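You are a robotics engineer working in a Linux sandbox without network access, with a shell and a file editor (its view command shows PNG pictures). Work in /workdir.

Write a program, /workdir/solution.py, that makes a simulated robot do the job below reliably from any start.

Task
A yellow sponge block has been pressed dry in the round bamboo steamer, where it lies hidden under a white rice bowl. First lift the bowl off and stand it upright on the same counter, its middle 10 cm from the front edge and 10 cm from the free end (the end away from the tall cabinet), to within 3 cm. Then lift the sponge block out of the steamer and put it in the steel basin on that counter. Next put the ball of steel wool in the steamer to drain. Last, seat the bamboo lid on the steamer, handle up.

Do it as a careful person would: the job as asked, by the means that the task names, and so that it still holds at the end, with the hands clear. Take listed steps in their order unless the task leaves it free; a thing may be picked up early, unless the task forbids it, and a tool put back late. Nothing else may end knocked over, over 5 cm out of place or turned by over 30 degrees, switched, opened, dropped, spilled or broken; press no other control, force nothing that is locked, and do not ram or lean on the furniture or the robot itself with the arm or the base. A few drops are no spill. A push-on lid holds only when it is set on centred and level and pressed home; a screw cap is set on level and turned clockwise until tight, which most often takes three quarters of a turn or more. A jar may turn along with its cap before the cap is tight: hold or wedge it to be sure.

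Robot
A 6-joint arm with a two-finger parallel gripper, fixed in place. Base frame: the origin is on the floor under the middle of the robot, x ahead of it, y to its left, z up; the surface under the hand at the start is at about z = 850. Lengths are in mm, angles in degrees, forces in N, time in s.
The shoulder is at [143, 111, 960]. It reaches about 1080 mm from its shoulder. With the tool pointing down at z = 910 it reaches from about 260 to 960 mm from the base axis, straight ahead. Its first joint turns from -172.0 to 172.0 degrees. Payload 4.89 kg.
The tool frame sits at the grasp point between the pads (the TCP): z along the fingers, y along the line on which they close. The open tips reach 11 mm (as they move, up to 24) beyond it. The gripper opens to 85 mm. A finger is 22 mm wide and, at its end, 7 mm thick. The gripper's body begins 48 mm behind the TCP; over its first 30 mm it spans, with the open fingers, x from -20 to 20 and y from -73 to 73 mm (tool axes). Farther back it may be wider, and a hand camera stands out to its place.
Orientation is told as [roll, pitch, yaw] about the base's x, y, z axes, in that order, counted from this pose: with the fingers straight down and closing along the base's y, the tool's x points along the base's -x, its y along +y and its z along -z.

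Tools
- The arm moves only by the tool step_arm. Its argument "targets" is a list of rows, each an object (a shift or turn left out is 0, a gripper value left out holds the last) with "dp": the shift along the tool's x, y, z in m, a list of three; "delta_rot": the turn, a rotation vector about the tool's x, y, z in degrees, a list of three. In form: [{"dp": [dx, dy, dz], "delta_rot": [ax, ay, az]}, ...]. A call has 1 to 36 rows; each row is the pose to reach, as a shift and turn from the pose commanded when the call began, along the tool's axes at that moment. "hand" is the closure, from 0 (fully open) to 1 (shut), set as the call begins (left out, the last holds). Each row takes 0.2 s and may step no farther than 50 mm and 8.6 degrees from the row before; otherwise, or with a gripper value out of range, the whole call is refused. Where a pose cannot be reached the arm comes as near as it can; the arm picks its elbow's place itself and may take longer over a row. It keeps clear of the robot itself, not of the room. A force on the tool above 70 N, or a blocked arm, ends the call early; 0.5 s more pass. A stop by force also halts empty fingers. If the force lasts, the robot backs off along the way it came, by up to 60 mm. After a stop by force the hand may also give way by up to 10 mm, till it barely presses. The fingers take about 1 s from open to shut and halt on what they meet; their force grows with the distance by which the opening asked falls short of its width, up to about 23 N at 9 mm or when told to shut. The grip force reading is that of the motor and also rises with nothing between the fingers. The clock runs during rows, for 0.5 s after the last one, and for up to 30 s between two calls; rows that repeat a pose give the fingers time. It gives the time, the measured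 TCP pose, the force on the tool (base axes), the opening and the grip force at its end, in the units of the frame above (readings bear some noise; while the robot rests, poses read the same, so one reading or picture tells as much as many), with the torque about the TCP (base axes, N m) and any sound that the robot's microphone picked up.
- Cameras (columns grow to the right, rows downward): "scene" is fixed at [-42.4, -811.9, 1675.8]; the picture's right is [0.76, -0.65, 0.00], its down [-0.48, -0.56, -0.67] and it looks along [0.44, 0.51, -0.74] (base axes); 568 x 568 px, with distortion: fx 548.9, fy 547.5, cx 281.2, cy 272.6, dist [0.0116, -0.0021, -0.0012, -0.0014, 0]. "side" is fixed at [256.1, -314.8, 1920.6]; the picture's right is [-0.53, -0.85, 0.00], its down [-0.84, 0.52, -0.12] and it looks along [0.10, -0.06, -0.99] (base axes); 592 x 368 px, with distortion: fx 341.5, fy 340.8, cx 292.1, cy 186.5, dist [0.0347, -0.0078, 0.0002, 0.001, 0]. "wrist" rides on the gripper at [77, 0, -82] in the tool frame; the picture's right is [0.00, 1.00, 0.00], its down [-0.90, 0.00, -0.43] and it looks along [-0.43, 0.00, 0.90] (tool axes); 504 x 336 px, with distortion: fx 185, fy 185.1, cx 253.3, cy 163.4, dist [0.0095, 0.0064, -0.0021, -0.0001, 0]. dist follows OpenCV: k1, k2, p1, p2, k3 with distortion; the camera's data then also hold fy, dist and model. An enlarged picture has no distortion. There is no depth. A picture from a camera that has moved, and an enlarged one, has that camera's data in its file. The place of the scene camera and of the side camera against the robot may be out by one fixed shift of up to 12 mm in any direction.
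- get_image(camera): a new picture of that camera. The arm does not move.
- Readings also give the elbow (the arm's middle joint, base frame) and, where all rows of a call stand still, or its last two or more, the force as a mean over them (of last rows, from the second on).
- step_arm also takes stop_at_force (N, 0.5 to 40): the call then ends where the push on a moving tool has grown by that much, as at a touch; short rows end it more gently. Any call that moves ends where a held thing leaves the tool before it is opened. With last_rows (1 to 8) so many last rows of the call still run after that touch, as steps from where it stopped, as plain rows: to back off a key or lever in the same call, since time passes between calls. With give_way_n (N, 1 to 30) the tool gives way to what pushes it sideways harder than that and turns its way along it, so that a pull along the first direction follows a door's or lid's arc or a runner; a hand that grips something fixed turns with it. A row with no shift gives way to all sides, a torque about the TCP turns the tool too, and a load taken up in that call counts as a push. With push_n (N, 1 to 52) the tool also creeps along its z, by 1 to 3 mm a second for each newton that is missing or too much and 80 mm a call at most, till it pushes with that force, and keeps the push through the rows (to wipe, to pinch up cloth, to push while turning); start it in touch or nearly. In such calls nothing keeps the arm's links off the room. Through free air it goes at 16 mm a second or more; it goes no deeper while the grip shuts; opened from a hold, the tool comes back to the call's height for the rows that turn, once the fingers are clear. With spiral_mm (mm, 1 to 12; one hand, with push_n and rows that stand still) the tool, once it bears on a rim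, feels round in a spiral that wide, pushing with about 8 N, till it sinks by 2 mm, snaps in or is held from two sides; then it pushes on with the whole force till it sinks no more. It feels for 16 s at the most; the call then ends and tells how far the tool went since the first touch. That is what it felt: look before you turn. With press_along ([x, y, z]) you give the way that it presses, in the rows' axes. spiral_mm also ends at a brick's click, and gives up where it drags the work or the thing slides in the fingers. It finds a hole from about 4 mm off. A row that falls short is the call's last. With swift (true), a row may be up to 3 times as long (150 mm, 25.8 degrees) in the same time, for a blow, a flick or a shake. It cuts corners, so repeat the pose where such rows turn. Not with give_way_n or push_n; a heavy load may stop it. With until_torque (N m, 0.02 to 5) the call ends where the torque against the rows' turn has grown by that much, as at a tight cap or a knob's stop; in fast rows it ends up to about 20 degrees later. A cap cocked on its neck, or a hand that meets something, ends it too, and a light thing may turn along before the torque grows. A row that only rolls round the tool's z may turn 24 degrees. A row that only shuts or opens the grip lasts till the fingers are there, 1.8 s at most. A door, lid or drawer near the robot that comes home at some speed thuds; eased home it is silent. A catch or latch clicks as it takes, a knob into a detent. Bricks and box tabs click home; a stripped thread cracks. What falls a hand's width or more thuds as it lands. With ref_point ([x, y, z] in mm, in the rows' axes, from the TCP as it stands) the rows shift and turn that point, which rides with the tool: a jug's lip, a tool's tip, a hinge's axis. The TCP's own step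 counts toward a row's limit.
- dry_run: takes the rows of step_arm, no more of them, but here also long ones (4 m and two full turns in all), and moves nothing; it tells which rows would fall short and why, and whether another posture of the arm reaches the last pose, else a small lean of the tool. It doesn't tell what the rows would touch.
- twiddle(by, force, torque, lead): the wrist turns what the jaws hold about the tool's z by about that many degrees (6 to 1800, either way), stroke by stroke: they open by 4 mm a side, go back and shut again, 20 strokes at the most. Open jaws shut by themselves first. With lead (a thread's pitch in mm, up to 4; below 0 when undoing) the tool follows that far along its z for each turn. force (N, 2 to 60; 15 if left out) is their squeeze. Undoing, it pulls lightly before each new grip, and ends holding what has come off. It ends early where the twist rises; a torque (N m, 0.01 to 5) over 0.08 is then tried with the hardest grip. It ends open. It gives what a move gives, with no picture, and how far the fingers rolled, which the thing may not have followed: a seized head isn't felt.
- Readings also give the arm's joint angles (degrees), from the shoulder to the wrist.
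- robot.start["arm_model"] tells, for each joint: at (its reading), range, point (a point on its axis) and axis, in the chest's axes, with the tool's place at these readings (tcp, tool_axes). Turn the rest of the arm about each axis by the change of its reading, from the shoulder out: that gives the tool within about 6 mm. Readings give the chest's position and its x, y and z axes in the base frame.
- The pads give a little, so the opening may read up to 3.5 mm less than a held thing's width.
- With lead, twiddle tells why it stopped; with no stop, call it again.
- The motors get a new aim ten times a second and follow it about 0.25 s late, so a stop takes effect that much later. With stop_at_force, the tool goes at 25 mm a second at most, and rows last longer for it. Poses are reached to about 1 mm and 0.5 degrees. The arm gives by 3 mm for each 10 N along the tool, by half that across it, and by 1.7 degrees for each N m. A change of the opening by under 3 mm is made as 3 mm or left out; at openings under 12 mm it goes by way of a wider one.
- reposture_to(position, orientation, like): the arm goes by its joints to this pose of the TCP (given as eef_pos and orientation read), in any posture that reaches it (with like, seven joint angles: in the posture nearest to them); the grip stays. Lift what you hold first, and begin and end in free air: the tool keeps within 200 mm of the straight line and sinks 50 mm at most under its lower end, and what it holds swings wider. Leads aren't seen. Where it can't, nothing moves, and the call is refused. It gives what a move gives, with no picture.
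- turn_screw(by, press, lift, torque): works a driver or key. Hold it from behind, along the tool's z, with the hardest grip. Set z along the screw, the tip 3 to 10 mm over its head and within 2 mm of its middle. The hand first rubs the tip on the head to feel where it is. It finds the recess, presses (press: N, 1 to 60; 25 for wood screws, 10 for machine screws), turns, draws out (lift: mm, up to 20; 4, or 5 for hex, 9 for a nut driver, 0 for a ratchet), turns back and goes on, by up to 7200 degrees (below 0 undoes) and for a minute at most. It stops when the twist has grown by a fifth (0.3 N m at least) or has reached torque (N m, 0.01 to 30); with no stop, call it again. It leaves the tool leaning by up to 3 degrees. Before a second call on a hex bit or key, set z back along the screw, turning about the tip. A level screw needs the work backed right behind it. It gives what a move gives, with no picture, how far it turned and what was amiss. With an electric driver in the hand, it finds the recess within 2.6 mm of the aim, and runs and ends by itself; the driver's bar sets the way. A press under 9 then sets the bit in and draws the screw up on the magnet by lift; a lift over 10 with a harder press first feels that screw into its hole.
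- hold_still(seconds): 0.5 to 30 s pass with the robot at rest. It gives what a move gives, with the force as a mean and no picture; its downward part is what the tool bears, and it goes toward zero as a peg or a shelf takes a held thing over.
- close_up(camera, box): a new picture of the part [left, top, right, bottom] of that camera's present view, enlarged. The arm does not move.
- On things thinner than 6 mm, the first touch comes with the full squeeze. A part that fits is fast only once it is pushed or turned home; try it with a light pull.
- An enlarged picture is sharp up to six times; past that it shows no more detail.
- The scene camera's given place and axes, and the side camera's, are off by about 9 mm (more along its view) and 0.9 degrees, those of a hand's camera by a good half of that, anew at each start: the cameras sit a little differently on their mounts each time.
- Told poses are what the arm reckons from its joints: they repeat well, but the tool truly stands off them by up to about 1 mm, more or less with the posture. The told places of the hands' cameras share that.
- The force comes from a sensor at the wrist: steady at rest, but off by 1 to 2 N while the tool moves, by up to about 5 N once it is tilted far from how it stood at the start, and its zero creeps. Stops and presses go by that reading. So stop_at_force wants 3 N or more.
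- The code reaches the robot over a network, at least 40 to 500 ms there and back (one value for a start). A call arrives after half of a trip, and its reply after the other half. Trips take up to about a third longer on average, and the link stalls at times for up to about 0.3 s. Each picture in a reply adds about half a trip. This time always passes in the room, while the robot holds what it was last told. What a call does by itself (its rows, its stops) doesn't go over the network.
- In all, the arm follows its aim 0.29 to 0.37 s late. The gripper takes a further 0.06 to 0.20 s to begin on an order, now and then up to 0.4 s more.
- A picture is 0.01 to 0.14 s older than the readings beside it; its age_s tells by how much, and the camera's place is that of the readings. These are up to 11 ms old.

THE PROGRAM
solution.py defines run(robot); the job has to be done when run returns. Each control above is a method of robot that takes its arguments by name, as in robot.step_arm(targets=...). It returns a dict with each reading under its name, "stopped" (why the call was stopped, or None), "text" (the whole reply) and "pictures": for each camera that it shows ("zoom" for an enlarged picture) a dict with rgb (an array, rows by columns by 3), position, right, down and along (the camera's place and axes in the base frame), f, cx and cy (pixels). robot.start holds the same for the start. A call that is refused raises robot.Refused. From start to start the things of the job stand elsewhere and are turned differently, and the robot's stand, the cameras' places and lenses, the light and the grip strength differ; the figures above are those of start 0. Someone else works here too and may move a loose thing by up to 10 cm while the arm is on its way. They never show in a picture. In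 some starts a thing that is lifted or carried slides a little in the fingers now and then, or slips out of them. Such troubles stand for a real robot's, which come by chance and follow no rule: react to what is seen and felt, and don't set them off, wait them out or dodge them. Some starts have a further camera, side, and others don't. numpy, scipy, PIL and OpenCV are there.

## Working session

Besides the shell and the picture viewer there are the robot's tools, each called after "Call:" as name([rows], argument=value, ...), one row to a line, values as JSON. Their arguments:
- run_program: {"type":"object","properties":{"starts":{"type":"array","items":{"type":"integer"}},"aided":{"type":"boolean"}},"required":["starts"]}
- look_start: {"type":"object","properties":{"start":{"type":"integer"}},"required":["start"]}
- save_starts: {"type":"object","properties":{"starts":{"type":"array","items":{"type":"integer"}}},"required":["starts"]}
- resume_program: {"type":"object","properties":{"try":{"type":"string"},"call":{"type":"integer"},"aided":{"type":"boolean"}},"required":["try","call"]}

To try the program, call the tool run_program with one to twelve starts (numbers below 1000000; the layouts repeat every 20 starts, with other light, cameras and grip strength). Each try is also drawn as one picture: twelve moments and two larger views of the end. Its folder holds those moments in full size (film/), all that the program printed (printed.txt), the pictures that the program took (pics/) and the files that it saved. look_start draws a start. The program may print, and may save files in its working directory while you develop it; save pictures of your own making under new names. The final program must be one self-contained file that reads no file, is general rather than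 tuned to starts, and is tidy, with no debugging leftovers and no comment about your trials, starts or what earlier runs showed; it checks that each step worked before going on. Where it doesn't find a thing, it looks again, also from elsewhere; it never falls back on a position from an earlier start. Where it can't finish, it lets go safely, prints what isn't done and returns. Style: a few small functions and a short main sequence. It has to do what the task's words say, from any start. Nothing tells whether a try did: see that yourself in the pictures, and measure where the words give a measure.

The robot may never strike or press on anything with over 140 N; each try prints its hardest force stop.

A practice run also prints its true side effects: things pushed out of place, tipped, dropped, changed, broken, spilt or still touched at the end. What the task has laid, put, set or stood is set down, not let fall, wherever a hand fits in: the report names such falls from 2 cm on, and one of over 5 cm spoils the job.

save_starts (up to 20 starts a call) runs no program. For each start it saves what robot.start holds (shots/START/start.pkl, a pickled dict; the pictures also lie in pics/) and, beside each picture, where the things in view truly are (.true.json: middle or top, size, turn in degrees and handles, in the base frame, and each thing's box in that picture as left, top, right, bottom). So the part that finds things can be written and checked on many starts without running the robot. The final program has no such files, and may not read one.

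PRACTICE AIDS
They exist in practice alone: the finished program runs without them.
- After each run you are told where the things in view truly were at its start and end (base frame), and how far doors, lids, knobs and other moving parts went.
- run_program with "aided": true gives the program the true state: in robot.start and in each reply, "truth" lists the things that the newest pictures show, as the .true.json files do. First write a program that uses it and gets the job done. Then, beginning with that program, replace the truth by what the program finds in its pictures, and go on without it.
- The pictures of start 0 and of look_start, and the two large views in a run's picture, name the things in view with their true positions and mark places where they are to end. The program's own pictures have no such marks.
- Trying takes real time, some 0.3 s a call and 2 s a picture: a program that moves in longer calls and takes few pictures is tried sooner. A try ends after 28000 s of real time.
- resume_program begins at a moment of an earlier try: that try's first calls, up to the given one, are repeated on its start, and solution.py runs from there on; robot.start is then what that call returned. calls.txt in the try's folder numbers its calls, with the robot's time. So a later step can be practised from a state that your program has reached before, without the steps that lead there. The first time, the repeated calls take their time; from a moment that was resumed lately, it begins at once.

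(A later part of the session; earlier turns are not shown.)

Call:
run_program(starts=[60,61,62,63,64,65,66,67,68,69,70,71], aided=true)

```text
start 60: the program ran to its end; ended at 222 s after 102 calls; force stops 0; side effects: none; picture: runs/017_start60/film.png
truly, at the start (base frame, mm): white rice bowl middle [370.0, -281.0, 924.0], turned 135.0 degrees; top of the drawer unit top [441.0, -436.0, 850.0], turned 135.0 degrees; sponge middle [370.0, -281.0, 882.0]; steel basin middle [349.0, -528.0, 877.0], turned 135.0 degrees; steel scourer middle [495.0, -723.0, 865.0]; bamboo steamer middle [370.0, -281.0, 886.0], turned 135.0 degrees; steamer lid middle [612.0, -456.0, 876.0], turned 13.0 degrees; top drawer unit drawer middle [390.0, -383.0, 741.0], slid to 0.0 (shut 0.0, open 495.0)
truly, at the end (base frame, mm): white rice bowl middle [221.0, -378.0, 877.0], turned 121.0 degrees; top of the drawer unit top [441.0, -436.0, 850.0], turned 135.0 degrees; sponge middle [348.0, -529.0, 872.0]; steel basin middle [349.0, -528.0, 877.0], turned 135.0 degrees; steel scourer middle [366.0, -276.0, 881.0]; bamboo steamer middle [370.0, -281.0, 886.0], turned 135.0 degrees; steamer lid middle [371.0, -281.0, 939.0], turned 14.0 degrees; top drawer unit drawer middle [390.0, -383.0, 741.0], slid to 0.0 (shut 0.0, open 495.0); kettle switch middle [641.0, -86.0, 888.0], turned to 0.0 degrees (shut 0.0, open 14.0); kettle lid middle [746.0, -117.0, 1065.0], turned to -0.0 degrees (shut 0.0, open 82.0); kettle middle [726.0, -137.0, 964.0], turned -135.0 degrees
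truly, parts that move: top drawer unit drawer slides from 0 (shut) to 495 (open) mm: 0 at the start, 0 to 0 on the way, 0 at the end; kettle switch turns from 0 (shut) to 14 (open) degrees: 0 at the start, 0 to 0 on the way, 0 at the end; kettle lid turns from 0 (shut) to 82 (open) degrees: -0 at the start, -0 to -0 on the way, -0 at the end; second drawer unit drawer slides from 0 (shut) to 495 (open) mm: 0 at the start, 0 to 0 on the way, 0 at the end; third drawer unit drawer slides from 0 (shut) to 495 (open) mm: 0 at the start, 0 to 0 on the way, 0 at the end
All four steps are done.

start 61: the program ran to its end; ended at 205 s after 102 calls; force stops 0; side effects: none; picture: runs/017_start61/film.png
truly, at the start (base frame, mm): white rice bowl middle [342.0, -379.0, 924.0], turned 135.0 degrees; top of the drawer unit top [405.0, -542.0, 850.0], turned 135.0 degrees; sponge middle [342.0, -379.0, 882.0]; steel basin middle [321.0, -626.0, 877.0], turned 135.0 degrees; steel scourer middle [427.0, -728.0, 865.0]; bamboo steamer middle [342.0, -379.0, 886.0], turned 135.0 degrees; steamer lid middle [593.0, -577.0, 876.0], turned -53.0 degrees
truly, at the end (base frame, mm): white rice bowl middle [185.0, -484.0, 877.0], turned 131.0 degrees; top of the drawer unit top [405.0, -542.0, 850.0], turned 135.0 degrees; sponge middle [321.0, -626.0, 871.0]; steel basin middle [321.0, -627.0, 877.0], turned 135.0 degrees; steel scourer middle [343.0, -379.0, 881.0]; bamboo steamer middle [342.0, -379.0, 886.0], turned 135.0 degrees; steamer lid middle [341.0, -379.0, 939.0], turned -52.0 degrees; top drawer unit drawer middle [354.0, -489.0, 741.0], slid to 0.0 (shut 0.0, open 495.0); kettle switch middle [605.0, -192.0, 888.0], turned to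 0.0 degrees (shut 0.0, open 14.0); kettle lid middle [711.0, -223.0, 1065.0], turned to -0.0 degrees (shut 0.0, open 82.0); kettle middle [691.0, -243.0, 964.0], turned -135.0 degrees
truly, parts that move: kettle switch turns from 0 (shut) to 14 (open) degrees: 0 at the start, 0 to 0 on the way, 0 at the end; top drawer unit drawer slides from 0 (shut) to 495 (open) mm: 0 at the start, 0 to 0 on the way, 0 at the end; kettle lid turns from 0 (shut) to 82 (open) degrees: -0 at the start, -0 to -0 on the way, -0 at the end; second drawer unit drawer slides from 0 (shut) to 495 (open) mm: 0 at the start, 0 to 0 on the way, 0 at the end; third drawer unit drawer slides from 0 (shut) to 495 (open) mm: 0 at the start, 0 to 0 on the way, 0 at the end
All four steps are done.

start 62: the program ran to its end; ended at 230 s after 102 calls; force stops 0; side effects: none; picture: runs/017_start62/film.png
truly, at the start (base frame, mm): white rice bowl middle [381.0, -340.0, 924.0], turned 135.0 degrees; top of the drawer unit top [405.0, -542.0, 850.0], turned 135.0 degrees; sponge middle [381.0, -340.0, 882.0]; steel basin middle [330.0, -614.0, 877.0], turned 41.0 degrees; steel scourer middle [424.0, -739.0, 865.0]; bamboo steamer middle [381.0, -340.0, 886.0], turned 135.0 degrees; steamer lid middle [607.0, -566.0, 876.0], turned 135.0 degrees; kettle lid middle [711.0, -223.0, 1065.0], turned to -0.0 degrees (shut 0.0, open 82.0); kettle switch middle [605.0, -192.0, 888.0], turned to 0.0 degrees (shut 0.0, open 14.0); kettle middle [691.0, -243.0, 964.0], turned -135.0 degrees
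truly, at the end (base frame, mm): white rice bowl middle [187.0, -487.0, 877.0], turned 138.0 degrees; top of the drawer unit top [405.0, -542.0, 850.0], turned 135.0 degrees; sponge middle [330.0, -615.0, 872.0]; steel basin middle [330.0, -614.0, 877.0], turned 41.0 degrees; steel scourer middle [382.0, -339.0, 881.0]; bamboo steamer middle [381.0, -340.0, 886.0], turned 135.0 degrees; steamer lid middle [380.0, -341.0, 939.0], turned 138.0 degrees; kettle lid middle [711.0, -223.0, 1065.0], turned to -0.0 degrees (shut 0.0, open 82.0); kettle switch middle [605.0, -192.0, 888.0], turned to 0.0 degrees (shut 0.0, open 14.0); kettle middle [691.0, -243.0, 964.0], turned -135.0 degrees; top drawer unit drawer middle [354.0, -489.0, 741.0], slid to 0.0 (shut 0.0, open 495.0); kettle base middle [713.0, -221.0, 861.0], turned -135.0 degrees
truly, parts that move: kettle lid turns from 0 (shut) to 82 (open) degrees: -0 at the start, -0 to -0 on the way, -0 at the end; kettle switch turns from 0 (shut) to 14 (open) degrees: 0 at the start, 0 to 0 on the way, 0 at the end; top drawer unit drawer slides from 0 (shut) to 495 (open) mm: 0 at the start, 0 to 0 on the way, 0 at the end; second drawer unit drawer slides from 0 (shut) to 495 (open) mm: 0 at the start, 0 to 0 on the way, 0 at the end; third drawer unit drawer slides from 0 (shut) to 495 (open) mm: 0 at the start, 0 to 0 on the way, 0 at the end
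All four steps are done.

start 63: the program ran to its end; ended at 296 s after 145 calls; force stops 0; side effects: none; picture: runs/017_start63/film.png
truly, at the start (base frame, mm): white rice bowl middle [381.0, -381.0, 924.0], turned 135.0 degrees; top of the drawer unit top [405.0, -542.0, 850.0], turned 135.0 degrees; sponge middle [381.0, -381.0, 882.0]; steel basin middle [332.0, -631.0, 877.0], turned -42.0 degrees; steel scourer middle [469.0, -738.0, 865.0]; bamboo steamer middle [381.0, -381.0, 886.0], turned 135.0 degrees; steamer lid middle [560.0, -542.0, 876.0], turned 37.0 degrees
truly, at the end (base frame, mm): white rice bowl middle [187.0, -476.0, 877.0], turned 135.0 degrees; top of the drawer unit top [405.0, -542.0, 850.0], turned 135.0 degrees; sponge middle [332.0, -631.0, 871.0]; steel basin middle [332.0, -631.0, 877.0], turned -42.0 degrees; steel scourer middle [381.0, -383.0, 881.0]; bamboo steamer middle [381.0, -381.0, 886.0], turned 135.0 degrees; steamer lid middle [384.0, -380.0, 939.0], turned 36.0 degrees; kettle lid middle [711.0, -223.0, 1065.0], turned to -0.0 degrees (shut 0.0, open 82.0); kettle switch middle [605.0, -192.0, 888.0], turned to 0.0 degrees (shut 0.0, open 14.0); kettle middle [691.0, -243.0, 964.0], turned -135.0 degrees; top drawer unit drawer middle [354.0, -489.0, 741.0], slid to 0.0 (shut 0.0, open 495.0)
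truly, parts that move: kettle lid turns from 0 (shut) to 82 (open) degrees: -0 at the start, -0 to -0 on the way, -0 at the end; kettle switch turns from 0 (shut) to 14 (open) degrees: 0 at the start, 0 to 0 on the way, 0 at the end; top drawer unit drawer slides from 0 (shut) to 495 (open) mm: 0 at the start, 0 to 0 on the way, 0 at the end; second drawer unit drawer slides from 0 (shut) to 495 (open) mm: 0 at the start, 0 to 0 on the way, 0 at the end
Trouble with the lid: stopped in row 7: the held thing left the tool; the commanded pose is now the measured one.
Trouble with the lid: it is no longer between the fingers.
All four steps are done.

start 64: the program ran to its end; ended at 227 s after 102 calls; force stops 0; side effects: none; picture: runs/017_start64/film.png
truly, at the start (base frame, mm): white rice bowl middle [370.0, -351.0, 924.0], turned 135.0 degrees; top of the drawer unit top [441.0, -507.0, 850.0], turned 135.0 degrees; sponge middle [370.0, -351.0, 882.0]; steel basin middle [406.0, -622.0, 877.0], turned -137.0 degrees; steel scourer middle [554.0, -745.0, 865.0]; bamboo steamer middle [370.0, -351.0, 886.0], turned 135.0 degrees; steamer lid middle [617.0, -521.0, 876.0], turned -130.0 degrees
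truly, at the end (base frame, mm): white rice bowl middle [223.0, -449.0, 877.0], turned 106.0 degrees; top of the drawer unit top [441.0, -507.0, 850.0], turned 135.0 degrees; sponge middle [406.0, -623.0, 872.0]; steel basin middle [406.0, -622.0, 877.0], turned -137.0 degrees; steel scourer middle [365.0, -350.0, 881.0]; bamboo steamer middle [370.0, -351.0, 886.0], turned 135.0 degrees; steamer lid middle [371.0, -351.0, 939.0], turned -130.0 degrees; top drawer unit drawer middle [390.0, -453.0, 741.0], slid to 0.0 (shut 0.0, open 495.0); kettle switch middle [641.0, -156.0, 888.0], turned to 0.0 degrees (shut 0.0, open 14.0); kettle lid middle [746.0, -188.0, 1065.0], turned to -0.0 degrees (shut 0.0, open 82.0); kettle middle [726.0, -208.0, 964.0], turned -135.0 degrees
truly, parts that move: top drawer unit drawer slides from 0 (shut) to 495 (open) mm: 0 at the start, 0 to 0 on the way, 0 at the end; kettle switch turns from 0 (shut) to 14 (open) degrees: 0 at the start, 0 to 0 on the way, 0 at the end; kettle lid turns from 0 (shut) to 82 (open) degrees: -0 at the start, -0 to -0 on the way, -0 at the end; second drawer unit drawer slides from 0 (shut) to 495 (open) mm: 0 at the start, 0 to 0 on the way, 0 at the end; third drawer unit drawer slides from 0 (shut) to 495 (open) mm: 0 at the start, 0 to 0 on the way, 0 at the end
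All four steps are done.

start 65: the program ran to its end; ended at 237 s after 102 calls; force stops 0; side effects: none; picture: runs/017_start65/film.png
truly, at the start (base frame, mm): white rice bowl middle [390.0, -319.0, 924.0], turned 135.0 degrees; top of the drawer unit top [405.0, -472.0, 850.0], turned 135.0 degrees; sponge middle [390.0, -319.0, 882.0]; steel basin middle [365.0, -597.0, 877.0], turned 57.0 degrees; steel scourer middle [520.0, -704.0, 865.0]; bamboo steamer middle [390.0, -319.0, 886.0], turned 135.0 degrees; steamer lid middle [596.0, -499.0, 876.0], turned 138.0 degrees; kettle lid middle [711.0, -153.0, 1065.0], turned to -0.0 degrees (shut 0.0, open 82.0); kettle middle [691.0, -172.0, 964.0], turned -135.0 degrees; kettle switch middle [605.0, -121.0, 888.0], turned to 0.0 degrees (shut 0.0, open 14.0); kettle base plug middle [840.0, -458.0, 1100.0], turned -135.0 degrees
truly, at the end (base frame, mm): white rice bowl middle [187.0, -411.0, 877.0], turned 139.0 degrees; top of the drawer unit top [405.0, -472.0, 850.0], turned 135.0 degrees; sponge middle [365.0, -597.0, 870.0]; steel basin middle [365.0, -597.0, 877.0], turned 57.0 degrees; steel scourer middle [378.0, -309.0, 881.0]; bamboo steamer middle [390.0, -319.0, 886.0], turned 135.0 degrees; steamer lid middle [390.0, -319.0, 939.0], turned 140.0 degrees; kettle lid middle [711.0, -153.0, 1065.0], turned to -0.0 degrees (shut 0.0, open 82.0); kettle switch middle [605.0, -121.0, 888.0], turned to 0.0 degrees (shut 0.0, open 14.0); kettle middle [691.0, -172.0, 964.0], turned -135.0 degrees; top drawer unit drawer middle [354.0, -418.0, 741.0], slid to 0.0 (shut 0.0, open 495.0)
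truly, parts that move: kettle lid turns from 0 (shut) to 82 (open) degrees: -0 at the start, -0 to -0 on the way, -0 at the end; kettle switch turns from 0 (shut) to 14 (open) degrees: 0 at the start, 0 to 0 on the way, 0 at the end; top drawer unit drawer slides from 0 (shut) to 495 (open) mm: 0 at the start, 0 to 0 on the way, 0 at the end; second drawer unit drawer slides from 0 (shut) to 495 (open) mm: 0 at the start, 0 to 0 on the way, 0 at the end; third drawer unit drawer slides from 0 (shut) to 495 (open) mm: 0 at the start, 0 to 0 on the way, 0 at the end
All four steps are done.

start 66: the program ran to its end; ended at 226 s after 102 calls; force stops 0; side effects: none; picture: runs/017_start66/film.png
truly, at the start (base frame, mm): white rice bowl middle [426.0, -355.0, 924.0], turned 135.0 degrees; top of the drawer unit top [441.0, -507.0, 850.0], turned 135.0 degrees; sponge middle [426.0, -355.0, 882.0]; steel basin middle [387.0, -662.0, 877.0], turned 48.0 degrees; steel scourer middle [566.0, -714.0, 865.0]; bamboo steamer middle [426.0, -355.0, 886.0], turned 135.0 degrees; steamer lid middle [652.0, -581.0, 876.0], turned 135.0 degrees
truly, at the end (base frame, mm): white rice bowl middle [221.0, -445.0, 877.0], turned 135.0 degrees; top of the drawer unit top [441.0, -507.0, 850.0], turned 135.0 degrees; sponge middle [388.0, -663.0, 871.0]; steel basin middle [388.0, -662.0, 877.0], turned 48.0 degrees; steel scourer middle [421.0, -349.0, 881.0]; bamboo steamer middle [426.0, -355.0, 886.0], turned 135.0 degrees; steamer lid middle [426.0, -355.0, 939.0], turned 136.0 degrees; kettle lid middle [746.0, -188.0, 1065.0], turned to -0.0 degrees (shut 0.0, open 82.0); kettle switch middle [641.0, -156.0, 888.0], turned to 0.0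 degrees (shut 0.0, open 14.0); kettle middle [726.0, -208.0, 964.0], turned -135.0 degrees; top drawer unit drawer middle [390.0, -453.0, 741.0], slid to 0.0 (shut 0.0, open 495.0)
truly, parts that move: kettle lid turns from 0 (shut) to 82 (open) degrees: -0 at the start, -0 to -0 on the way, -0 at the end; kettle switch turns from 0 (shut) to 14 (open) degrees: 0 at the start, 0 to 0 on the way, 0 at the end; top drawer unit drawer slides from 0 (shut) to 495 (open) mm: 0 at the start, 0 to 0 on the way, 0 at the end; second drawer unit drawer slides from 0 (shut) to 495 (open) mm: 0 at the start, 0 to 0 on the way, 0 at the end; third drawer unit drawer slides from 0 (shut) to 495 (open) mm: 0 at the start, 0 to 0 on the way, 0 at the end
All four steps are done.

start 67: the program ran to its end; ended at 212 s after 107 calls; force stops 0; side effects: none; picture: runs/017_start67/film.png
truly, at the start (base frame, mm): white rice bowl middle [424.0, -368.0, 924.0], turned 135.0 degrees; top of the drawer unit top [441.0, -578.0, 850.0], turned 135.0 degrees; sponge middle [424.0, -368.0, 882.0]; steel basin middle [407.0, -687.0, 877.0], turned 42.0 degrees; steel scourer middle [482.0, -851.0, 865.0]; bamboo steamer middle [424.0, -368.0, 886.0], turned 135.0 degrees; steamer lid middle [650.0, -595.0, 876.0], turned 135.0 degrees
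truly, at the end (base frame, mm): white rice bowl middle [221.0, -515.0, 877.0], turned 136.0 degrees; top of the drawer unit top [441.0, -578.0, 850.0], turned 135.0 degrees; sponge middle [407.0, -688.0, 871.0]; steel basin middle [407.0, -687.0, 877.0], turned 42.0 degrees; steel scourer middle [418.0, -366.0, 881.0]; bamboo steamer middle [424.0, -368.0, 886.0], turned 135.0 degrees; steamer lid middle [424.0, -369.0, 939.0], turned 135.0 degrees; kettle lid middle [746.0, -259.0, 1065.0], turned to -0.0 degrees (shut 0.0, open 82.0); kettle switch middle [641.0, -227.0, 888.0], turned to 0.0 degrees (shut 0.0, open 14.0); kettle middle [726.0, -278.0, 964.0], turned -135.0 degrees; top drawer unit drawer middle [390.0, -524.0, 741.0], slid to 0.0 (shut 0.0, open 495.0); kettle base middle [748.0, -256.0, 861.0], turned -135.0 degrees
truly, parts that move: kettle lid turns from 0 (shut) to 82 (open) degrees: -0 at the start, -0 to -0 on the way, -0 at the end; kettle switch turns from 0 (shut) to 14 (open) degrees: 0 at the start, 0 to 0 on the way, 0 at the end; top drawer unit drawer slides from 0 (shut) to 495 (open) mm: 0 at the start, 0 to 0 on the way, 0 at the end; second drawer unit drawer slides from 0 (shut) to 495 (open) mm: 0 at the start, 0 to 0 on the way, 0 at the end; third drawer unit drawer slides from 0 (shut) to 495 (open) mm: 0 at the start, 0 to 0 on the way, 0 at the end
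All four steps are done.

start 68: the program ran to its end; ended at 204 s after 102 calls; force stops 0; side effects: none; picture: runs/017_start68/film.png
truly, at the start (base frame, mm): white rice bowl middle [411.0, -310.0, 924.0], turned 135.0 degrees; top of the drawer unit top [441.0, -507.0, 850.0], turned 135.0 degrees; sponge middle [411.0, -310.0, 882.0]; steel basin middle [401.0, -629.0, 877.0], turned -72.0 degrees; steel scourer middle [598.0, -733.0, 865.0]; bamboo steamer middle [411.0, -310.0, 886.0], turned 135.0 degrees; steamer lid middle [606.0, -476.0, 876.0], turned 132.0 degrees; kettle lid middle [746.0, -188.0, 1065.0], turned to -0.0 degrees (shut 0.0, open 82.0); kettle switch middle [641.0, -156.0, 888.0], turned to 0.0 degrees (shut 0.0, open 14.0); kettle middle [726.0, -208.0, 964.0], turned -135.0 degrees; kettle base middle [748.0, -185.0, 861.0], turned -135.0 degrees
truly, at the end (base frame, mm): white rice bowl middle [221.0, -445.0, 877.0], turned 136.0 degrees; top of the drawer unit top [441.0, -507.0, 850.0], turned 135.0 degrees; sponge middle [401.0, -628.0, 871.0]; steel basin middle [401.0, -629.0, 877.0], turned -72.0 degrees; steel scourer middle [401.0, -302.0, 881.0]; bamboo steamer middle [411.0, -311.0, 886.0], turned 135.0 degrees; steamer lid middle [410.0, -311.0, 939.0], turned 132.0 degrees; kettle lid middle [746.0, -188.0, 1065.0], turned to -0.0 degrees (shut 0.0, open 82.0); kettle switch middle [641.0, -156.0, 888.0], turned to 0.0 degrees (shut 0.0, open 14.0); kettle middle [726.0, -208.0, 964.0], turned -135.0 degrees; top drawer unit drawer middle [390.0, -453.0, 741.0], slid to 0.0 (shut 0.0, open 495.0)
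truly, parts that move: kettle lid turns from 0 (shut) to 82 (open) degrees: -0 at the start, -0 to -0 on the way, -0 at the end; kettle switch turns from 0 (shut) to 14 (open) degrees: 0 at the start, 0 to 0 on the way, 0 at the end; top drawer unit drawer slides from 0 (shut) to 495 (open) mm: 0 at the start, 0 to 0 on the way, 0 at the end; second drawer unit drawer slides from 0 (shut) to 495 (open) mm: 0 at the start, 0 to 0 on the way, 0 at the end; third drawer unit drawer slides from 0 (shut) to 495 (open) mm: 0 at the start, 0 to 0 on the way, 0 at the end
All four steps are done.

start 69: the program ran to its end; ended at 208 s after 102 calls; force stops 0; side effects: none; picture: runs/017_start69/film.png
truly, at the start (base frame, mm): white rice bowl middle [300.0, -351.0, 924.0], turned 135.0 degrees; top of the drawer unit top [370.0, -507.0, 850.0], turned 135.0 degrees; sponge middle [300.0, -351.0, 882.0]; steel basin middle [279.0, -598.0, 877.0], turned 135.0 degrees; steel scourer middle [437.0, -704.0, 865.0]; bamboo steamer middle [300.0, -351.0, 886.0], turned 135.0 degrees; steamer lid middle [573.0, -554.0, 876.0], turned 123.0 degrees; top drawer unit drawer middle [319.0, -453.0, 741.0], slid to 0.0 (shut 0.0, open 495.0)
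truly, at the end (base frame, mm): white rice bowl middle [150.0, -444.0, 877.0], turned 135.0 degrees; top of the drawer unit top [370.0, -507.0, 850.0], turned 135.0 degrees; sponge middle [279.0, -598.0, 872.0]; steel basin middle [279.0, -598.0, 877.0], turned 135.0 degrees; steel scourer middle [301.0, -351.0, 881.0]; bamboo steamer middle [300.0, -351.0, 886.0], turned 135.0 degrees; steamer lid middle [300.0, -351.0, 939.0], turned 122.0 degrees; top drawer unit drawer middle [319.0, -453.0, 741.0], slid to 0.0 (shut 0.0, open 495.0); kettle switch middle [570.0, -156.0, 888.0], turned to 0.0 degrees (shut 0.0, open 14.0); kettle lid middle [675.0, -188.0, 1065.0], turned to -0.0 degrees (shut 0.0, open 82.0); kettle middle [655.0, -208.0, 964.0], turned -135.0 degrees
truly, parts that move: top drawer unit drawer slides from 0 (shut) to 495 (open) mm: 0 at the start, 0 to 0 on the way, 0 at the end; kettle lid turns from 0 (shut) to 82 (open) degrees: -0 at the start, -0 to -0 on the way, -0 at the end; kettle switch turns from 0 (shut) to 14 (open) degrees: 0 at the start, 0 to 0 on the way, 0 at the end; second drawer unit drawer slides from 0 (shut) to 495 (open) mm: 0 at the start, 0 to 0 on the way, 0 at the end; third drawer unit drawer slides from 0 (shut) to 495 (open) mm: 0 at the start, 0 to 0 on the way, 0 at the end
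All four steps are done.

start 70: the program ran to its end; ended at 201 s after 102 calls; force stops 0; side effects: none; picture: runs/017_start70/film.png
truly, at the start (base frame, mm): white rice bowl middle [420.0, -231.0, 924.0], turned 135.0 degrees; top of the drawer unit top [441.0, -436.0, 850.0], turned 135.0 degrees; sponge middle [420.0, -231.0, 882.0]; steel basin middle [324.0, -519.0, 877.0], turned -36.0 degrees; steel scourer middle [543.0, -640.0, 865.0]; bamboo steamer middle [420.0, -231.0, 886.0], turned 135.0 degrees; steamer lid middle [680.0, -477.0, 876.0], turned -133.0 degrees; kettle lid middle [746.0, -117.0, 1065.0], turned to -0.0 degrees (shut 0.0, open 82.0); kettle middle [726.0, -137.0, 964.0], turned -135.0 degrees; kettle switch middle [641.0, -86.0, 888.0], turned to 0.0 degrees (shut 0.0, open 14.0); kettle base plug middle [875.0, -423.0, 1100.0], turned -135.0 degrees
truly, at the end (base frame, mm): white rice bowl middle [219.0, -377.0, 877.0], turned 121.0 degrees; top of the drawer unit top [441.0, -436.0, 850.0], turned 135.0 degrees; sponge middle [323.0, -520.0, 871.0]; steel basin middle [324.0, -519.0, 877.0], turned -36.0 degrees; steel scourer middle [421.0, -228.0, 881.0]; bamboo steamer middle [420.0, -231.0, 886.0], turned 135.0 degrees; steamer lid middle [420.0, -231.0, 939.0], turned -132.0 degrees; kettle lid middle [746.0, -117.0, 1065.0], turned to -0.0 degrees (shut 0.0, open 82.0); kettle switch middle [641.0, -86.0, 888.0], turned to 0.0 degrees (shut 0.0, open 14.0); kettle middle [726.0, -137.0, 964.0], turned -135.0 degrees; top drawer unit drawer middle [390.0, -383.0, 741.0], slid to 0.0 (shut 0.0, open 495.0); kettle base middle [748.0, -115.0, 861.0], turned -135.0 degrees
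truly, parts that move: kettle lid turns from 0 (shut) to 82 (open) degrees: -0 at the start, -0 to -0 on the way, -0 at the end; kettle switch turns from 0 (shut) to 14 (open) degrees: 0 at the start, 0 to 0 on the way, 0 at the end; top drawer unit drawer slides from 0 (shut) to 495 (open) mm: 0 at the start, 0 to 0 on the way, 0 at the end; second drawer unit drawer slides from 0 (shut) to 495 (open) mm: 0 at the start, 0 to 0 on the way, 0 at the end; third drawer unit drawer slides from 0 (shut) to 495 (open) mm: 0 at the start, 0 to 0 on the way, 0 at the end
All four steps are done.

start 71: the program ran to its end; ended at 251 s after 104 calls; force stops 0; side effects: none; picture: runs/017_start71/film.png
truly, at the start (base frame, mm): white rice bowl middle [354.0, -296.0, 924.0], turned 135.0 degrees; top of the drawer unit top [370.0, -507.0, 850.0], turned 135.0 degrees; sponge middle [354.0, -296.0, 882.0]; steel basin middle [320.0, -565.0, 877.0], turned 40.0 degrees; steel scourer middle [414.0, -791.0, 865.0]; bamboo steamer middle [354.0, -296.0, 886.0], turned 135.0 degrees; steamer lid middle [581.0, -523.0, 876.0], turned 135.0 degrees
truly, at the end (base frame, mm): white rice bowl middle [149.0, -443.0, 877.0], turned 137.0 degrees; top of the drawer unit top [370.0, -507.0, 850.0], turned 135.0 degrees; sponge middle [320.0, -566.0, 871.0]; steel basin middle [320.0, -565.0, 877.0], turned 40.0 degrees; steel scourer middle [349.0, -290.0, 881.0]; bamboo steamer middle [354.0, -296.0, 886.0], turned 135.0 degrees; steamer lid middle [354.0, -296.0, 939.0], turned 134.0 degrees; kettle lid middle [675.0, -188.0, 1065.0], turned to -0.0 degrees (shut 0.0, open 82.0); kettle switch middle [570.0, -156.0, 888.0], turned to 0.0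 degrees (shut 0.0, open 14.0); kettle middle [655.0, -208.0, 964.0], turned -135.0 degrees; top drawer unit drawer middle [319.0, -453.0, 741.0], slid to 0.0 (shut 0.0, open 495.0); kettle base middle [677.0, -185.0, 861.0], turned -135.0 degrees
truly, parts that move: kettle lid turns from 0 (shut) to 82 (open) degrees: -0 at the start, -0 to -0 on the way, -0 at the end; kettle switch turns from 0 (shut) to 14 (open) degrees: 0 at the start, 0 to 0 on the way, 0 at the end; top drawer unit drawer slides from 0 (shut) to 495 (open) mm: 0 at the start, 0 to 0 on the way, 0 at the end; second drawer unit drawer slides from 0 (shut) to 495 (open) mm: 0 at the start, 0 to 0 on the way, 0 at the end; third drawer unit drawer slides from 0 (shut) to 495 (open) mm: 0 at the start, 0 to 0 on the way, 0 at the end
All four steps are done.
```

```bash
cd /workdir && cat src/a_head.py src/b_vision.py
```

```text
"""Bowl off the steamer, sponge into the basin, steel wool into the steamer, lid on.

Lengths are in mm and angles in degrees, in the base frame unless said otherwise.
"""
from collections import namedtuple
from functools import partial
from itertools import product

import cv2
import numpy as np
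from scipy import ndimage, optimize, signal
from scipy.spatial.transform import Rotation

UP = np.array([0.0, 0.0, 1.0])
COUNTER_Z, COUNTER_DEPTH, COUNTER_WIDTH = 850.0, 600.0, 430.0
HOVER_Z, RAISED_Z, HIGH_Z = 1070.0, 1130.0, 1230.0
ARM_ROOT, ARM_REACH, HAND_LENGTH = np.array([60.0, 0.0, 960.0]), 900.0, 242.0
LOOKOUTS = [(300, 200), (120, 150), (400, 80), (400, 300), (150, 300)]  # from the front edge and free end
FINE, COARSE = (6, 4, 4), (30, 20, 12, 6, 4)  # how far off an outline is sought, pass by pass
ATTEMPTS = 5

# Round things: the outline's radius and height, the depth of an upright wall below it that shows
# in the outline, the height of what carries things put in or on them, and their picture layer.
Shape = namedtuple("Shape", "radius height wall floor layer")
SHAPES = {"bowl": Shape(61.0, 52.0, 0.0, 8.0, "light"),
          "lid": Shape(100.0, 30.0, 22.0, 32.0, "yellow"),
          "steamer": Shape(100.0, 69.0, 0.0, 19.0, "yellow"),
          "basin": Shape(85.0, 53.0, 0.0, 7.0, "light")}
SEATED_LID_Z = COUNTER_Z + 93
SPONGE_HEIGHT, WOOL_HEIGHT, WOOL_RADIUS = 29.0, 31.0, 35.0
BOWL_LEAN = 21.0
STAND_OFF = 70.0  # how far short of a grip the fingers wait

# The openings before and in the grip, the TCP's height over the thing's centre, and in carrying.
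Grip = namedtuple("Grip", "opening closed height carry_z")
GRIPS = {"bowl": Grip(40, 0, -2, 1000), "sponge": Grip(80, 42, 25, 990),
         "wool": Grip(85, 33, 26, 985), "lid": Grip(38, 0, 36, 1012)}

# The centre is that of a round thing's outline, or of a soft thing's underside; the angle is the
# heading of a handle or long side; the share tells how much of the outline was seen.
Thing = namedtuple("Thing", "centre axis angle share", defaults=(UP, 0.0, 0.0))


class Trouble(Exception):
    """A step did not go as planned."""


# ---------------------------------------------------------------- geometry

def unit(angle):
    """Level unit vectors with these headings."""
    a = np.radians(angle)
    return np.stack([np.cos(a), np.sin(a), np.zeros_like(a)], -1)


def heading(vector):
    return np.degrees(np.arctan2(vector[1], vector[0]))


def at_height(point, z):
    return np.array([point[0], point[1], z])


def apart(points, other):
    """Distance as seen from above."""
    return np.linalg.norm((points - other)[..., :2], axis=-1)


def tilt(axis):
    return np.degrees(np.arccos(min(axis[2], 1)))


def grid(centre, half, cell):
    """A level square of points around a centre; x grows with the column and y with the row."""
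    steps = np.arange(-(half // cell), half // cell + 1) * cell
    x, y = np.meshgrid(steps, steps)
    return centre + np.stack([x, y, 0 * x], -1)


def turned(vector):
    return Rotation.from_rotvec(vector, degrees=True).as_matrix()


def tipped(axis, most=180):
    """The shortest turn from the upright to an axis, or only so many degrees of it."""
    return turned(min(tilt(axis), most) * unit(heading(axis) + 90))


def turn_between(axes, other):
    """The rotation vector, in the first axes, that leads to the other."""
    return Rotation.from_matrix(axes.T @ other).as_rotvec(degrees=True)


def tool_axes(yaw, lean=0.0, toward=0.0):
    """Fingers down, hand camera facing `yaw`, the wrist leant toward the heading `toward`."""
    return turned(lean * unit(toward + 90)) @ turned(yaw * UP) @ np.diag([-1.0, 1.0, -1.0])


def within_reach(place, axes):
    """The place itself, or the nearest one at its height that the arm reaches."""
    wrist = place - HAND_LENGTH * axes[:, 2] - ARM_ROOT
    return place - max(apart(wrist, 0) - np.sqrt(ARM_REACH ** 2 - wrist[2] ** 2), 0) * unit(heading(wrist))


def finger_corners(width, side, margin=0.0):
    """Corners of one finger and its links in the tool frame, in four sections from tip to root."""
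    half = width / 2
    tip = np.sqrt(57 ** 2 - (half - 6) ** 2) - 33
    sections = [(11, half, half + 7, tip + margin), (11, half, half + 13, tip - 36),
                (20, half / 2, half + 31, tip - 52), (20, 0, max(half + 31, 60), -78)]
    return np.array([[(sx * (x + margin), side * y, z) for sx in (-1, 1) for y in (inner - margin, outer + margin)]
                     for x, inner, outer, z in sections])


def hand_outline(width):
    """Points on the fingers, the camera, the gripper's body and the wrist, in the tool frame."""
    fingers = [finger_corners(width, side) for side in (-1, 1)]
    boxes = [*product((60, 80, 100), (-25, 0, 25), (-65, -100)), *product([-65], (-35, 35), (-80, -130))]
    wrist = [60 * unit(np.arange(0, 360, 20.0)) + z * UP for z in (-130, -400)]
    return np.vstack([np.linspace(f[:-1], f[1:], 8).reshape(-1, 3) for f in fingers] + [boxes] + wrist)


# ---------------------------------------------------------------- seeing

class View:
    """A picture with its camera's geometry and the colour layers that the finders use."""

    def __init__(self, picture, mount=np.zeros(6)):
        self.picture = picture
        self.origin, self.axes = camera_pose(picture, mount)
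        rgb = picture["rgb"].astype(np.float32) + 4
        tint = np.log(cv2.GaussianBlur(rgb, (0, 0), 1.0))
        tint -= tint[..., 1:2]
        lit = tint[rgb[..., 1] > np.percentile(rgb[..., 1], 30)]
        grey = np.median(lit[lit[:, 2] >= np.median(lit[:, 2])], axis=0)
        rgb /= np.exp(grey) * np.median(rgb[..., 1])
        red, warm = (tint - grey)[..., 0], (grey - tint)[..., 2]
        self.layers = {
            "light": rgb.mean(-1),
            "plain": rgb @ np.float32([-1, 1, 1]),
            "yellow": 3 * rgb @ np.float32([-0.25, 1, -0.75]),
            "bamboo": (warm > 0.25) & (red > 0) & (red < 0.42),
            "floor": red > 0.45,
            "green": (red < -0.25) & (warm > 0.2),
            "foam": (red < 0.42) & (warm > 0.95),
            "clear": np.ones(red.shape, np.uint8)}

    def project(self, points):
        local = (points - self.origin) @ self.axes
        x, y = (np.clip(local[..., i] / np.maximum(local[..., 2], 1e-3), -20, 20) for i in (0, 1))
        k1, k2, p1, p2 = self.picture.get("dist", np.zeros(4))[:4]
        r2 = np.minimum(x * x + y * y, 4)
        gain = 1 + k1 * r2 + k2 * r2 * r2
        x, y = x * gain + 2 * p1 * x * y + p2 * (r2 + 2 * x * x), y * gain + 2 * p2 * x * y + p1 * (r2 + 2 * y * y)
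        f = self.picture["f"]
        return np.stack([self.picture["cx"] + f * x, self.picture["cy"] + self.picture.get("fy", f) * y], -1)

    def sample(self, layer, points):
        """The layer's values where these points (rows x columns x 3) appear."""
        border = cv2.BORDER_CONSTANT if layer == "clear" else cv2.BORDER_REPLICATE
        return cv2.remap(np.float32(self.layers[layer]), np.float32(self.project(points)), None,
                         cv2.INTER_LINEAR, borderMode=border)

    def hide(self, corners):
        """Leave out the part of the picture that a body with these corners covers."""
        outline = cv2.convexHull(np.int32(self.project(corners).reshape(-1, 2)))
        cv2.fillConvexPoly(self.layers["clear"], outline, 0)


def camera_pose(picture, mount):
    """The camera's place and axes, corrected by a shift and turn in its own frame."""
    told = np.column_stack([picture["right"], picture["down"], picture["along"]])
    return picture["position"] + told @ mount[:3], told @ turned(mount[3:])


def disc_mean(image, inner, outer):
    """Mean over a ring (radii in cells) around every cell."""
    r = apart(grid(np.zeros(3), outer, 1), 0)
    ring = (r >= inner) & (r <= outer)
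    return signal.fftconvolve(image, ring / ring.sum(), "same")


def best_cell(score, points):
    cell = np.unravel_index(np.argmax(score), score.shape)
    return score[cell], points[cell]


def clearest(things):
    return max(filter(None, things), key=lambda thing: thing.share, default=None)


def circle_votes(view, shape, points):
    """For each point of a 2 mm grid, the share of a circle around it that runs along an edge."""
    plan = view.sample(shape.layer, points)
    slope = ndimage.gaussian_filter(plan, 1, (0, 1)) + 1j * ndimage.gaussian_filter(plan, 1, (1, 0))
    edges = slope ** 2 / (abs(slope) ** 2 + 0.012 ** 2) * view.sample("clear", points)
    offset = grid(np.zeros(3), shape.radius + 8, 2) @ [1, 1j, 0]
    ring = np.exp(-((abs(offset) - shape.radius) / 2.5) ** 2)
    return signal.fftconvolve(edges, ring * np.exp(-2j * np.angle(offset)) / ring.sum(), "same").real


def trace_edge(view, layer, points, outward, span):
    """Move each point, by up to `span` along `outward`, onto the steepest fall of the layer."""
    steps = np.arange(-span - 2, span + 2.1, 0.25)
    lines = points[:, None] + steps[:, None] * outward[..., None, :]
    fall = -ndimage.gaussian_filter1d(view.sample(layer, lines), 3, order=1, mode="nearest")
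    peak = fall.argmax(1)
    good = (view.sample("clear", lines).min(1) > 0.9) & (abs(steps[peak]) < span)
    good &= fall.max(1) > 0.25 * np.median(fall.max(1))
    return lines[np.arange(len(lines)), peak][good]


def trace_circle(view, shape, centre, axis, span):
    """Points on a round thing's outline as the view shows it, out of 180 tried."""
    spokes = unit(np.arange(0, 360, 2.0)) @ tipped(axis).T
    wall_shows = spokes @ (view.origin - centre) > shape.radius
    outline = centre + shape.radius * spokes - np.outer(wall_shows * shape.wall, axis)
    return trace_edge(view, shape.layer, outline, spokes, span)


def fit_circle(views, shape, centre, axis=UP, free=False, spans=FINE):
    """Refine an outline of known size, and its axis if that is free; None if too little of it fits."""
    def moved(p):
        tilted = axis + [p[3] / 100, p[4] / 100, 0] if free else axis
        return centre + p[:3], tilted / np.linalg.norm(tilted)

    def misses(p):
        middle, normal = moved(p)
        middles = middle + np.outer((edges - centre) @ axis, normal)
        rays = edges - origins
        hits = origins + rays * ((middles - origins) @ normal / (rays @ normal))[:, None]
        return np.linalg.norm(hits - middles, axis=1) - shape.radius

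    for span in spans:
        traces = [trace_circle(view, shape, centre, axis, span) for view in views]
        edges = np.vstack(traces)
        origins = np.repeat([view.origin for view in views], [len(trace) for trace in traces], 0)
        if len(edges) < 30:
            return None
        fit = optimize.least_squares(misses, np.zeros(5 if free else 3), loss="cauchy", f_scale=span / 6)
        centre, axis = moved(fit.x)
    share = np.sum(abs(fit.fun) < 1.5) / (180 * len(views))
    return Thing(centre, axis, share=share) if share > (0.45 if len(views) > 1 else 0.33) else None


def find_round(views, name, near, reach, feet=(0,)):
    """A round thing that stands about so high over the counter, or None. Two views also tell its tilt."""
    shape, found = SHAPES[name], []
    for foot in feet:
        points = grid(at_height(near, COUNTER_Z + foot + shape.height), reach + shape.radius + 8, 2)
        scores = np.mean([circle_votes(view, shape, points) for view in views], 0)
        score, centre = best_cell(scores * (apart(points, near) <= reach), points)
        if score < 0.42:
            continue
        if name == "basin":  # its mirror images would mislead a fit
            found.append(Thing(centre))
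        elif len(views) > 1:
            found.append(fit_circle(views, shape, centre, free=True, spans=COARSE[1:]))
        elif (thing := fit_circle(views, shape, centre)) and abs(thing.centre[2] - centre[2]) < 12:
            found.append(thing)
    return clearest(found)


def find_bamboo_ring(view):
    """Roughly where a picture of the whole workplace shows the steamer, or None."""
    points = grid((COUNTER_Z + 55) * UP, 1000, 5)
    bamboo = view.sample("bamboo", points) * view.sample("clear", points)
    ring = disc_mean(bamboo, 16, 20) - disc_mean(bamboo, 25, 29)
    score, place = best_cell(ring * (1 - disc_mean(bamboo, 0, 8)), points)
    return place if score > 0.25 else None


def plain_bamboo(view, points):
    """For each point of a 4 mm grid, how much a disc of the lid's size there looks like even bamboo."""
    def mean(image, cells):
        return disc_mean(image * clear, 0, cells) / np.maximum(disc_mean(clear, 0, cells), 0.6)

    clear, light = view.sample("clear", points), np.log(view.sample("light", points))
    return mean(view.sample("bamboo", points), 22) - np.sqrt(abs(mean(light ** 2, 20) - mean(light, 20) ** 2))


def find_handle(views, lid):
    """The heading of the lid's handle, which shows as a light ridge between shadows."""
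    def ridge(view, angle):
        along, across = np.meshgrid(np.arange(-15, 15.1, 1.0), np.arange(-11, 11.1, 0.5))
        offsets = 18 * UP + along[..., None] * unit(angle) + across[..., None] * unit(angle + 90)
        profile = np.log(view.sample("light", lid.centre + offsets @ tipped(lid.axis).T)).mean(1)
        return np.convolve(profile, np.repeat([-1, 0, 1, 0, -1], [6, 4, 12, 4, 6]), "valid").max()

    angles = np.arange(0.0, 180.0, 2.0)
    scores = [sum(ridge(view, angle) for view in views) for angle in angles]
    return angles[ndimage.gaussian_filter1d(scores, 2, mode="wrap").argmax()]


def find_lid(views, near, reach):
    """The lid, or None. One view tells roughly where it is; two tell how it lies, level or aslant."""
    found, free = [], len(views) > 1
    for height in (35, 65, 95):
        points = grid(at_height(near, COUNTER_Z + height), reach + 100, 4)
        scores = np.mean([plain_bamboo(view, points) for view in views], 0)
        score, centre = best_cell(scores * (apart(points, near) <= reach), points)
        if score > 0.55:
            found += [fit_circle(views, SHAPES["lid"], centre, free=free, spans=COARSE), None if free else Thing(centre)]
    lid = clearest(found)
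    return lid._replace(angle=find_handle(views, lid)) if lid and free else lid


def find_sponge(view, near, reach):
    """The sponge, lying at the height of `near`, with the heading of its long side; or None."""
    points = grid(near + SPONGE_HEIGHT * UP, reach + 60, 1)
    for layers in (["green"], ["green", "foam"]):
        mask = sum(view.sample(layer, points) for layer in layers) * view.sample("clear", points) > 0.5
        labels, count = ndimage.label(ndimage.binary_opening(mask, iterations=3))
        if count:
            blob = points[labels == np.bincount(labels[labels > 0]).argmax()]
            middle, (length, width), angle = cv2.minAreaRect(np.float32(blob[:, :2]))
            if length < width:
                length, width, angle = width, length, angle + 90
            if 70 < length < 115 and 45 < width < 80 and len(blob) > 0.7 * length * width:
                return Thing(at_height(middle, near[2]), UP, angle)
    return None


def find_wool(view, near, reach, allowed):
    """The steel wool, a round patch that is rough in every direction, at the height of `near`; or None."""
    points = grid(near + 0.55 * WOOL_HEIGHT * UP, reach + 60, 1.5)
    plan = np.log(view.sample("light", points))
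    plan -= ndimage.gaussian_filter(plan, 4)
    gx, gy = ndimage.gaussian_filter(plan, 0.8, (0, 1)), ndimage.gaussian_filter(plan, 0.8, (1, 0))
    xx, xy, yy = (ndimage.gaussian_filter(g, 2.5) for g in (gx * gx, gx * gy, gy * gy))
    rough = np.sqrt(np.maximum(xx + yy - np.hypot(xx - yy, 2 * xy), 0))
    usable = view.sample("clear", points) * (1 - view.sample("bamboo", points))
    rough = np.log(np.minimum(rough, 0.12) * usable + 0.015)
    cells = WOOL_RADIUS / 1.5
    inner, outer = disc_mean(rough, 0, cells), disc_mean(rough, cells + 7, cells + 14)
    score = (inner - outer) * allowed(points) * (apart(points, near) <= reach)
    contrast, middle = best_cell(score, points)
    if contrast < 0.62:
        return None
    patch = rough > (inner + outer).flat[score.argmax()] / 2
    for _ in range(3):
        middle = points[patch & (apart(points, middle) < WOOL_RADIUS + 14)].mean(0)
    return Thing(at_height(middle, near[2]))


def find_corner(view, inside):
    """The counter's free corner, where floor shows past two edges: (corner, front, end) or None.

    `front` and `end` are the headings out over the edge that faces the robot and over the free end.
    """
    def guess(front, turn):
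        points = at_height(inside, COUNTER_Z) + u[..., None] * unit(front) + v[..., None] * unit(front + turn)
        floor = view.sample("floor", points) * view.sample("clear", points)
        score = (np.minimum(u, v) > 30) & (np.maximum(u, v) < 460)
        for across in (0, 1):
            step = np.roll(floor, -2, across) - np.roll(floor, 2, across)
            score = score * np.maximum(ndimage.uniform_filter1d(step, 61, 1 - across, origin=30), 0)
        return *best_cell(score, points), front, turn

    def misses(p):
        return np.concatenate([(edge - corner - [p[0], p[1], 0]) @ unit(front + out + p[2])
                               for out, edge in edges.items()])

    u, v = np.meshgrid(*2 * [np.arange(-150, 480, 3.0)])
    guesses = [guess(*pair) for pair in product(heading(-inside) + np.arange(-70, 71, 3), (-90, 90))]
    score, corner, front, turn = max(guesses, key=lambda found: found[0])
    if score < 0.3:
        return None
    back = np.arange(8, 240, 3.0)[:, None]
    for span in (12, 6):
        edges = {out: trace_edge(view, "plain", corner - back * unit(front + turn - out), unit(front + out), span)
                 for out in (0, turn)}
        if min(map(len, edges.values())) < 20:
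            return None
        fit = optimize.least_squares(misses, np.zeros(3), loss="cauchy")
        corner, front = corner + [*fit.x[:2], 0], front + fit.x[2]
    return corner, front, front + turn


def fit_mount(sightings):
    """How the hand camera sits, from (view, centre) of the steamer's rim all round; None if they disagree."""
    rim = at_height(sightings[0][1], COUNTER_Z + SHAPES["steamer"].height)

    def misses(p):
        errors = []
        for view, centre in sightings:
            origin, axes = camera_pose(view.picture, p[:6])
            seen = origin + (1 + p[8] / 100) * axes @ ((centre - view.origin) @ view.axes)
            errors.append((seen - rim - [p[6], p[7], 0]) / [0.5, 0.5, 1.5])
        return np.concatenate([*errors, p[:3] / 6, p[3:6] / 0.4, p[8:] / 0.4])

    fit = optimize.least_squares(misses, np.zeros(9))
    return fit.x[:6] if np.abs(fit.fun[:3 * len(sightings)]).max() < 2 else None
```

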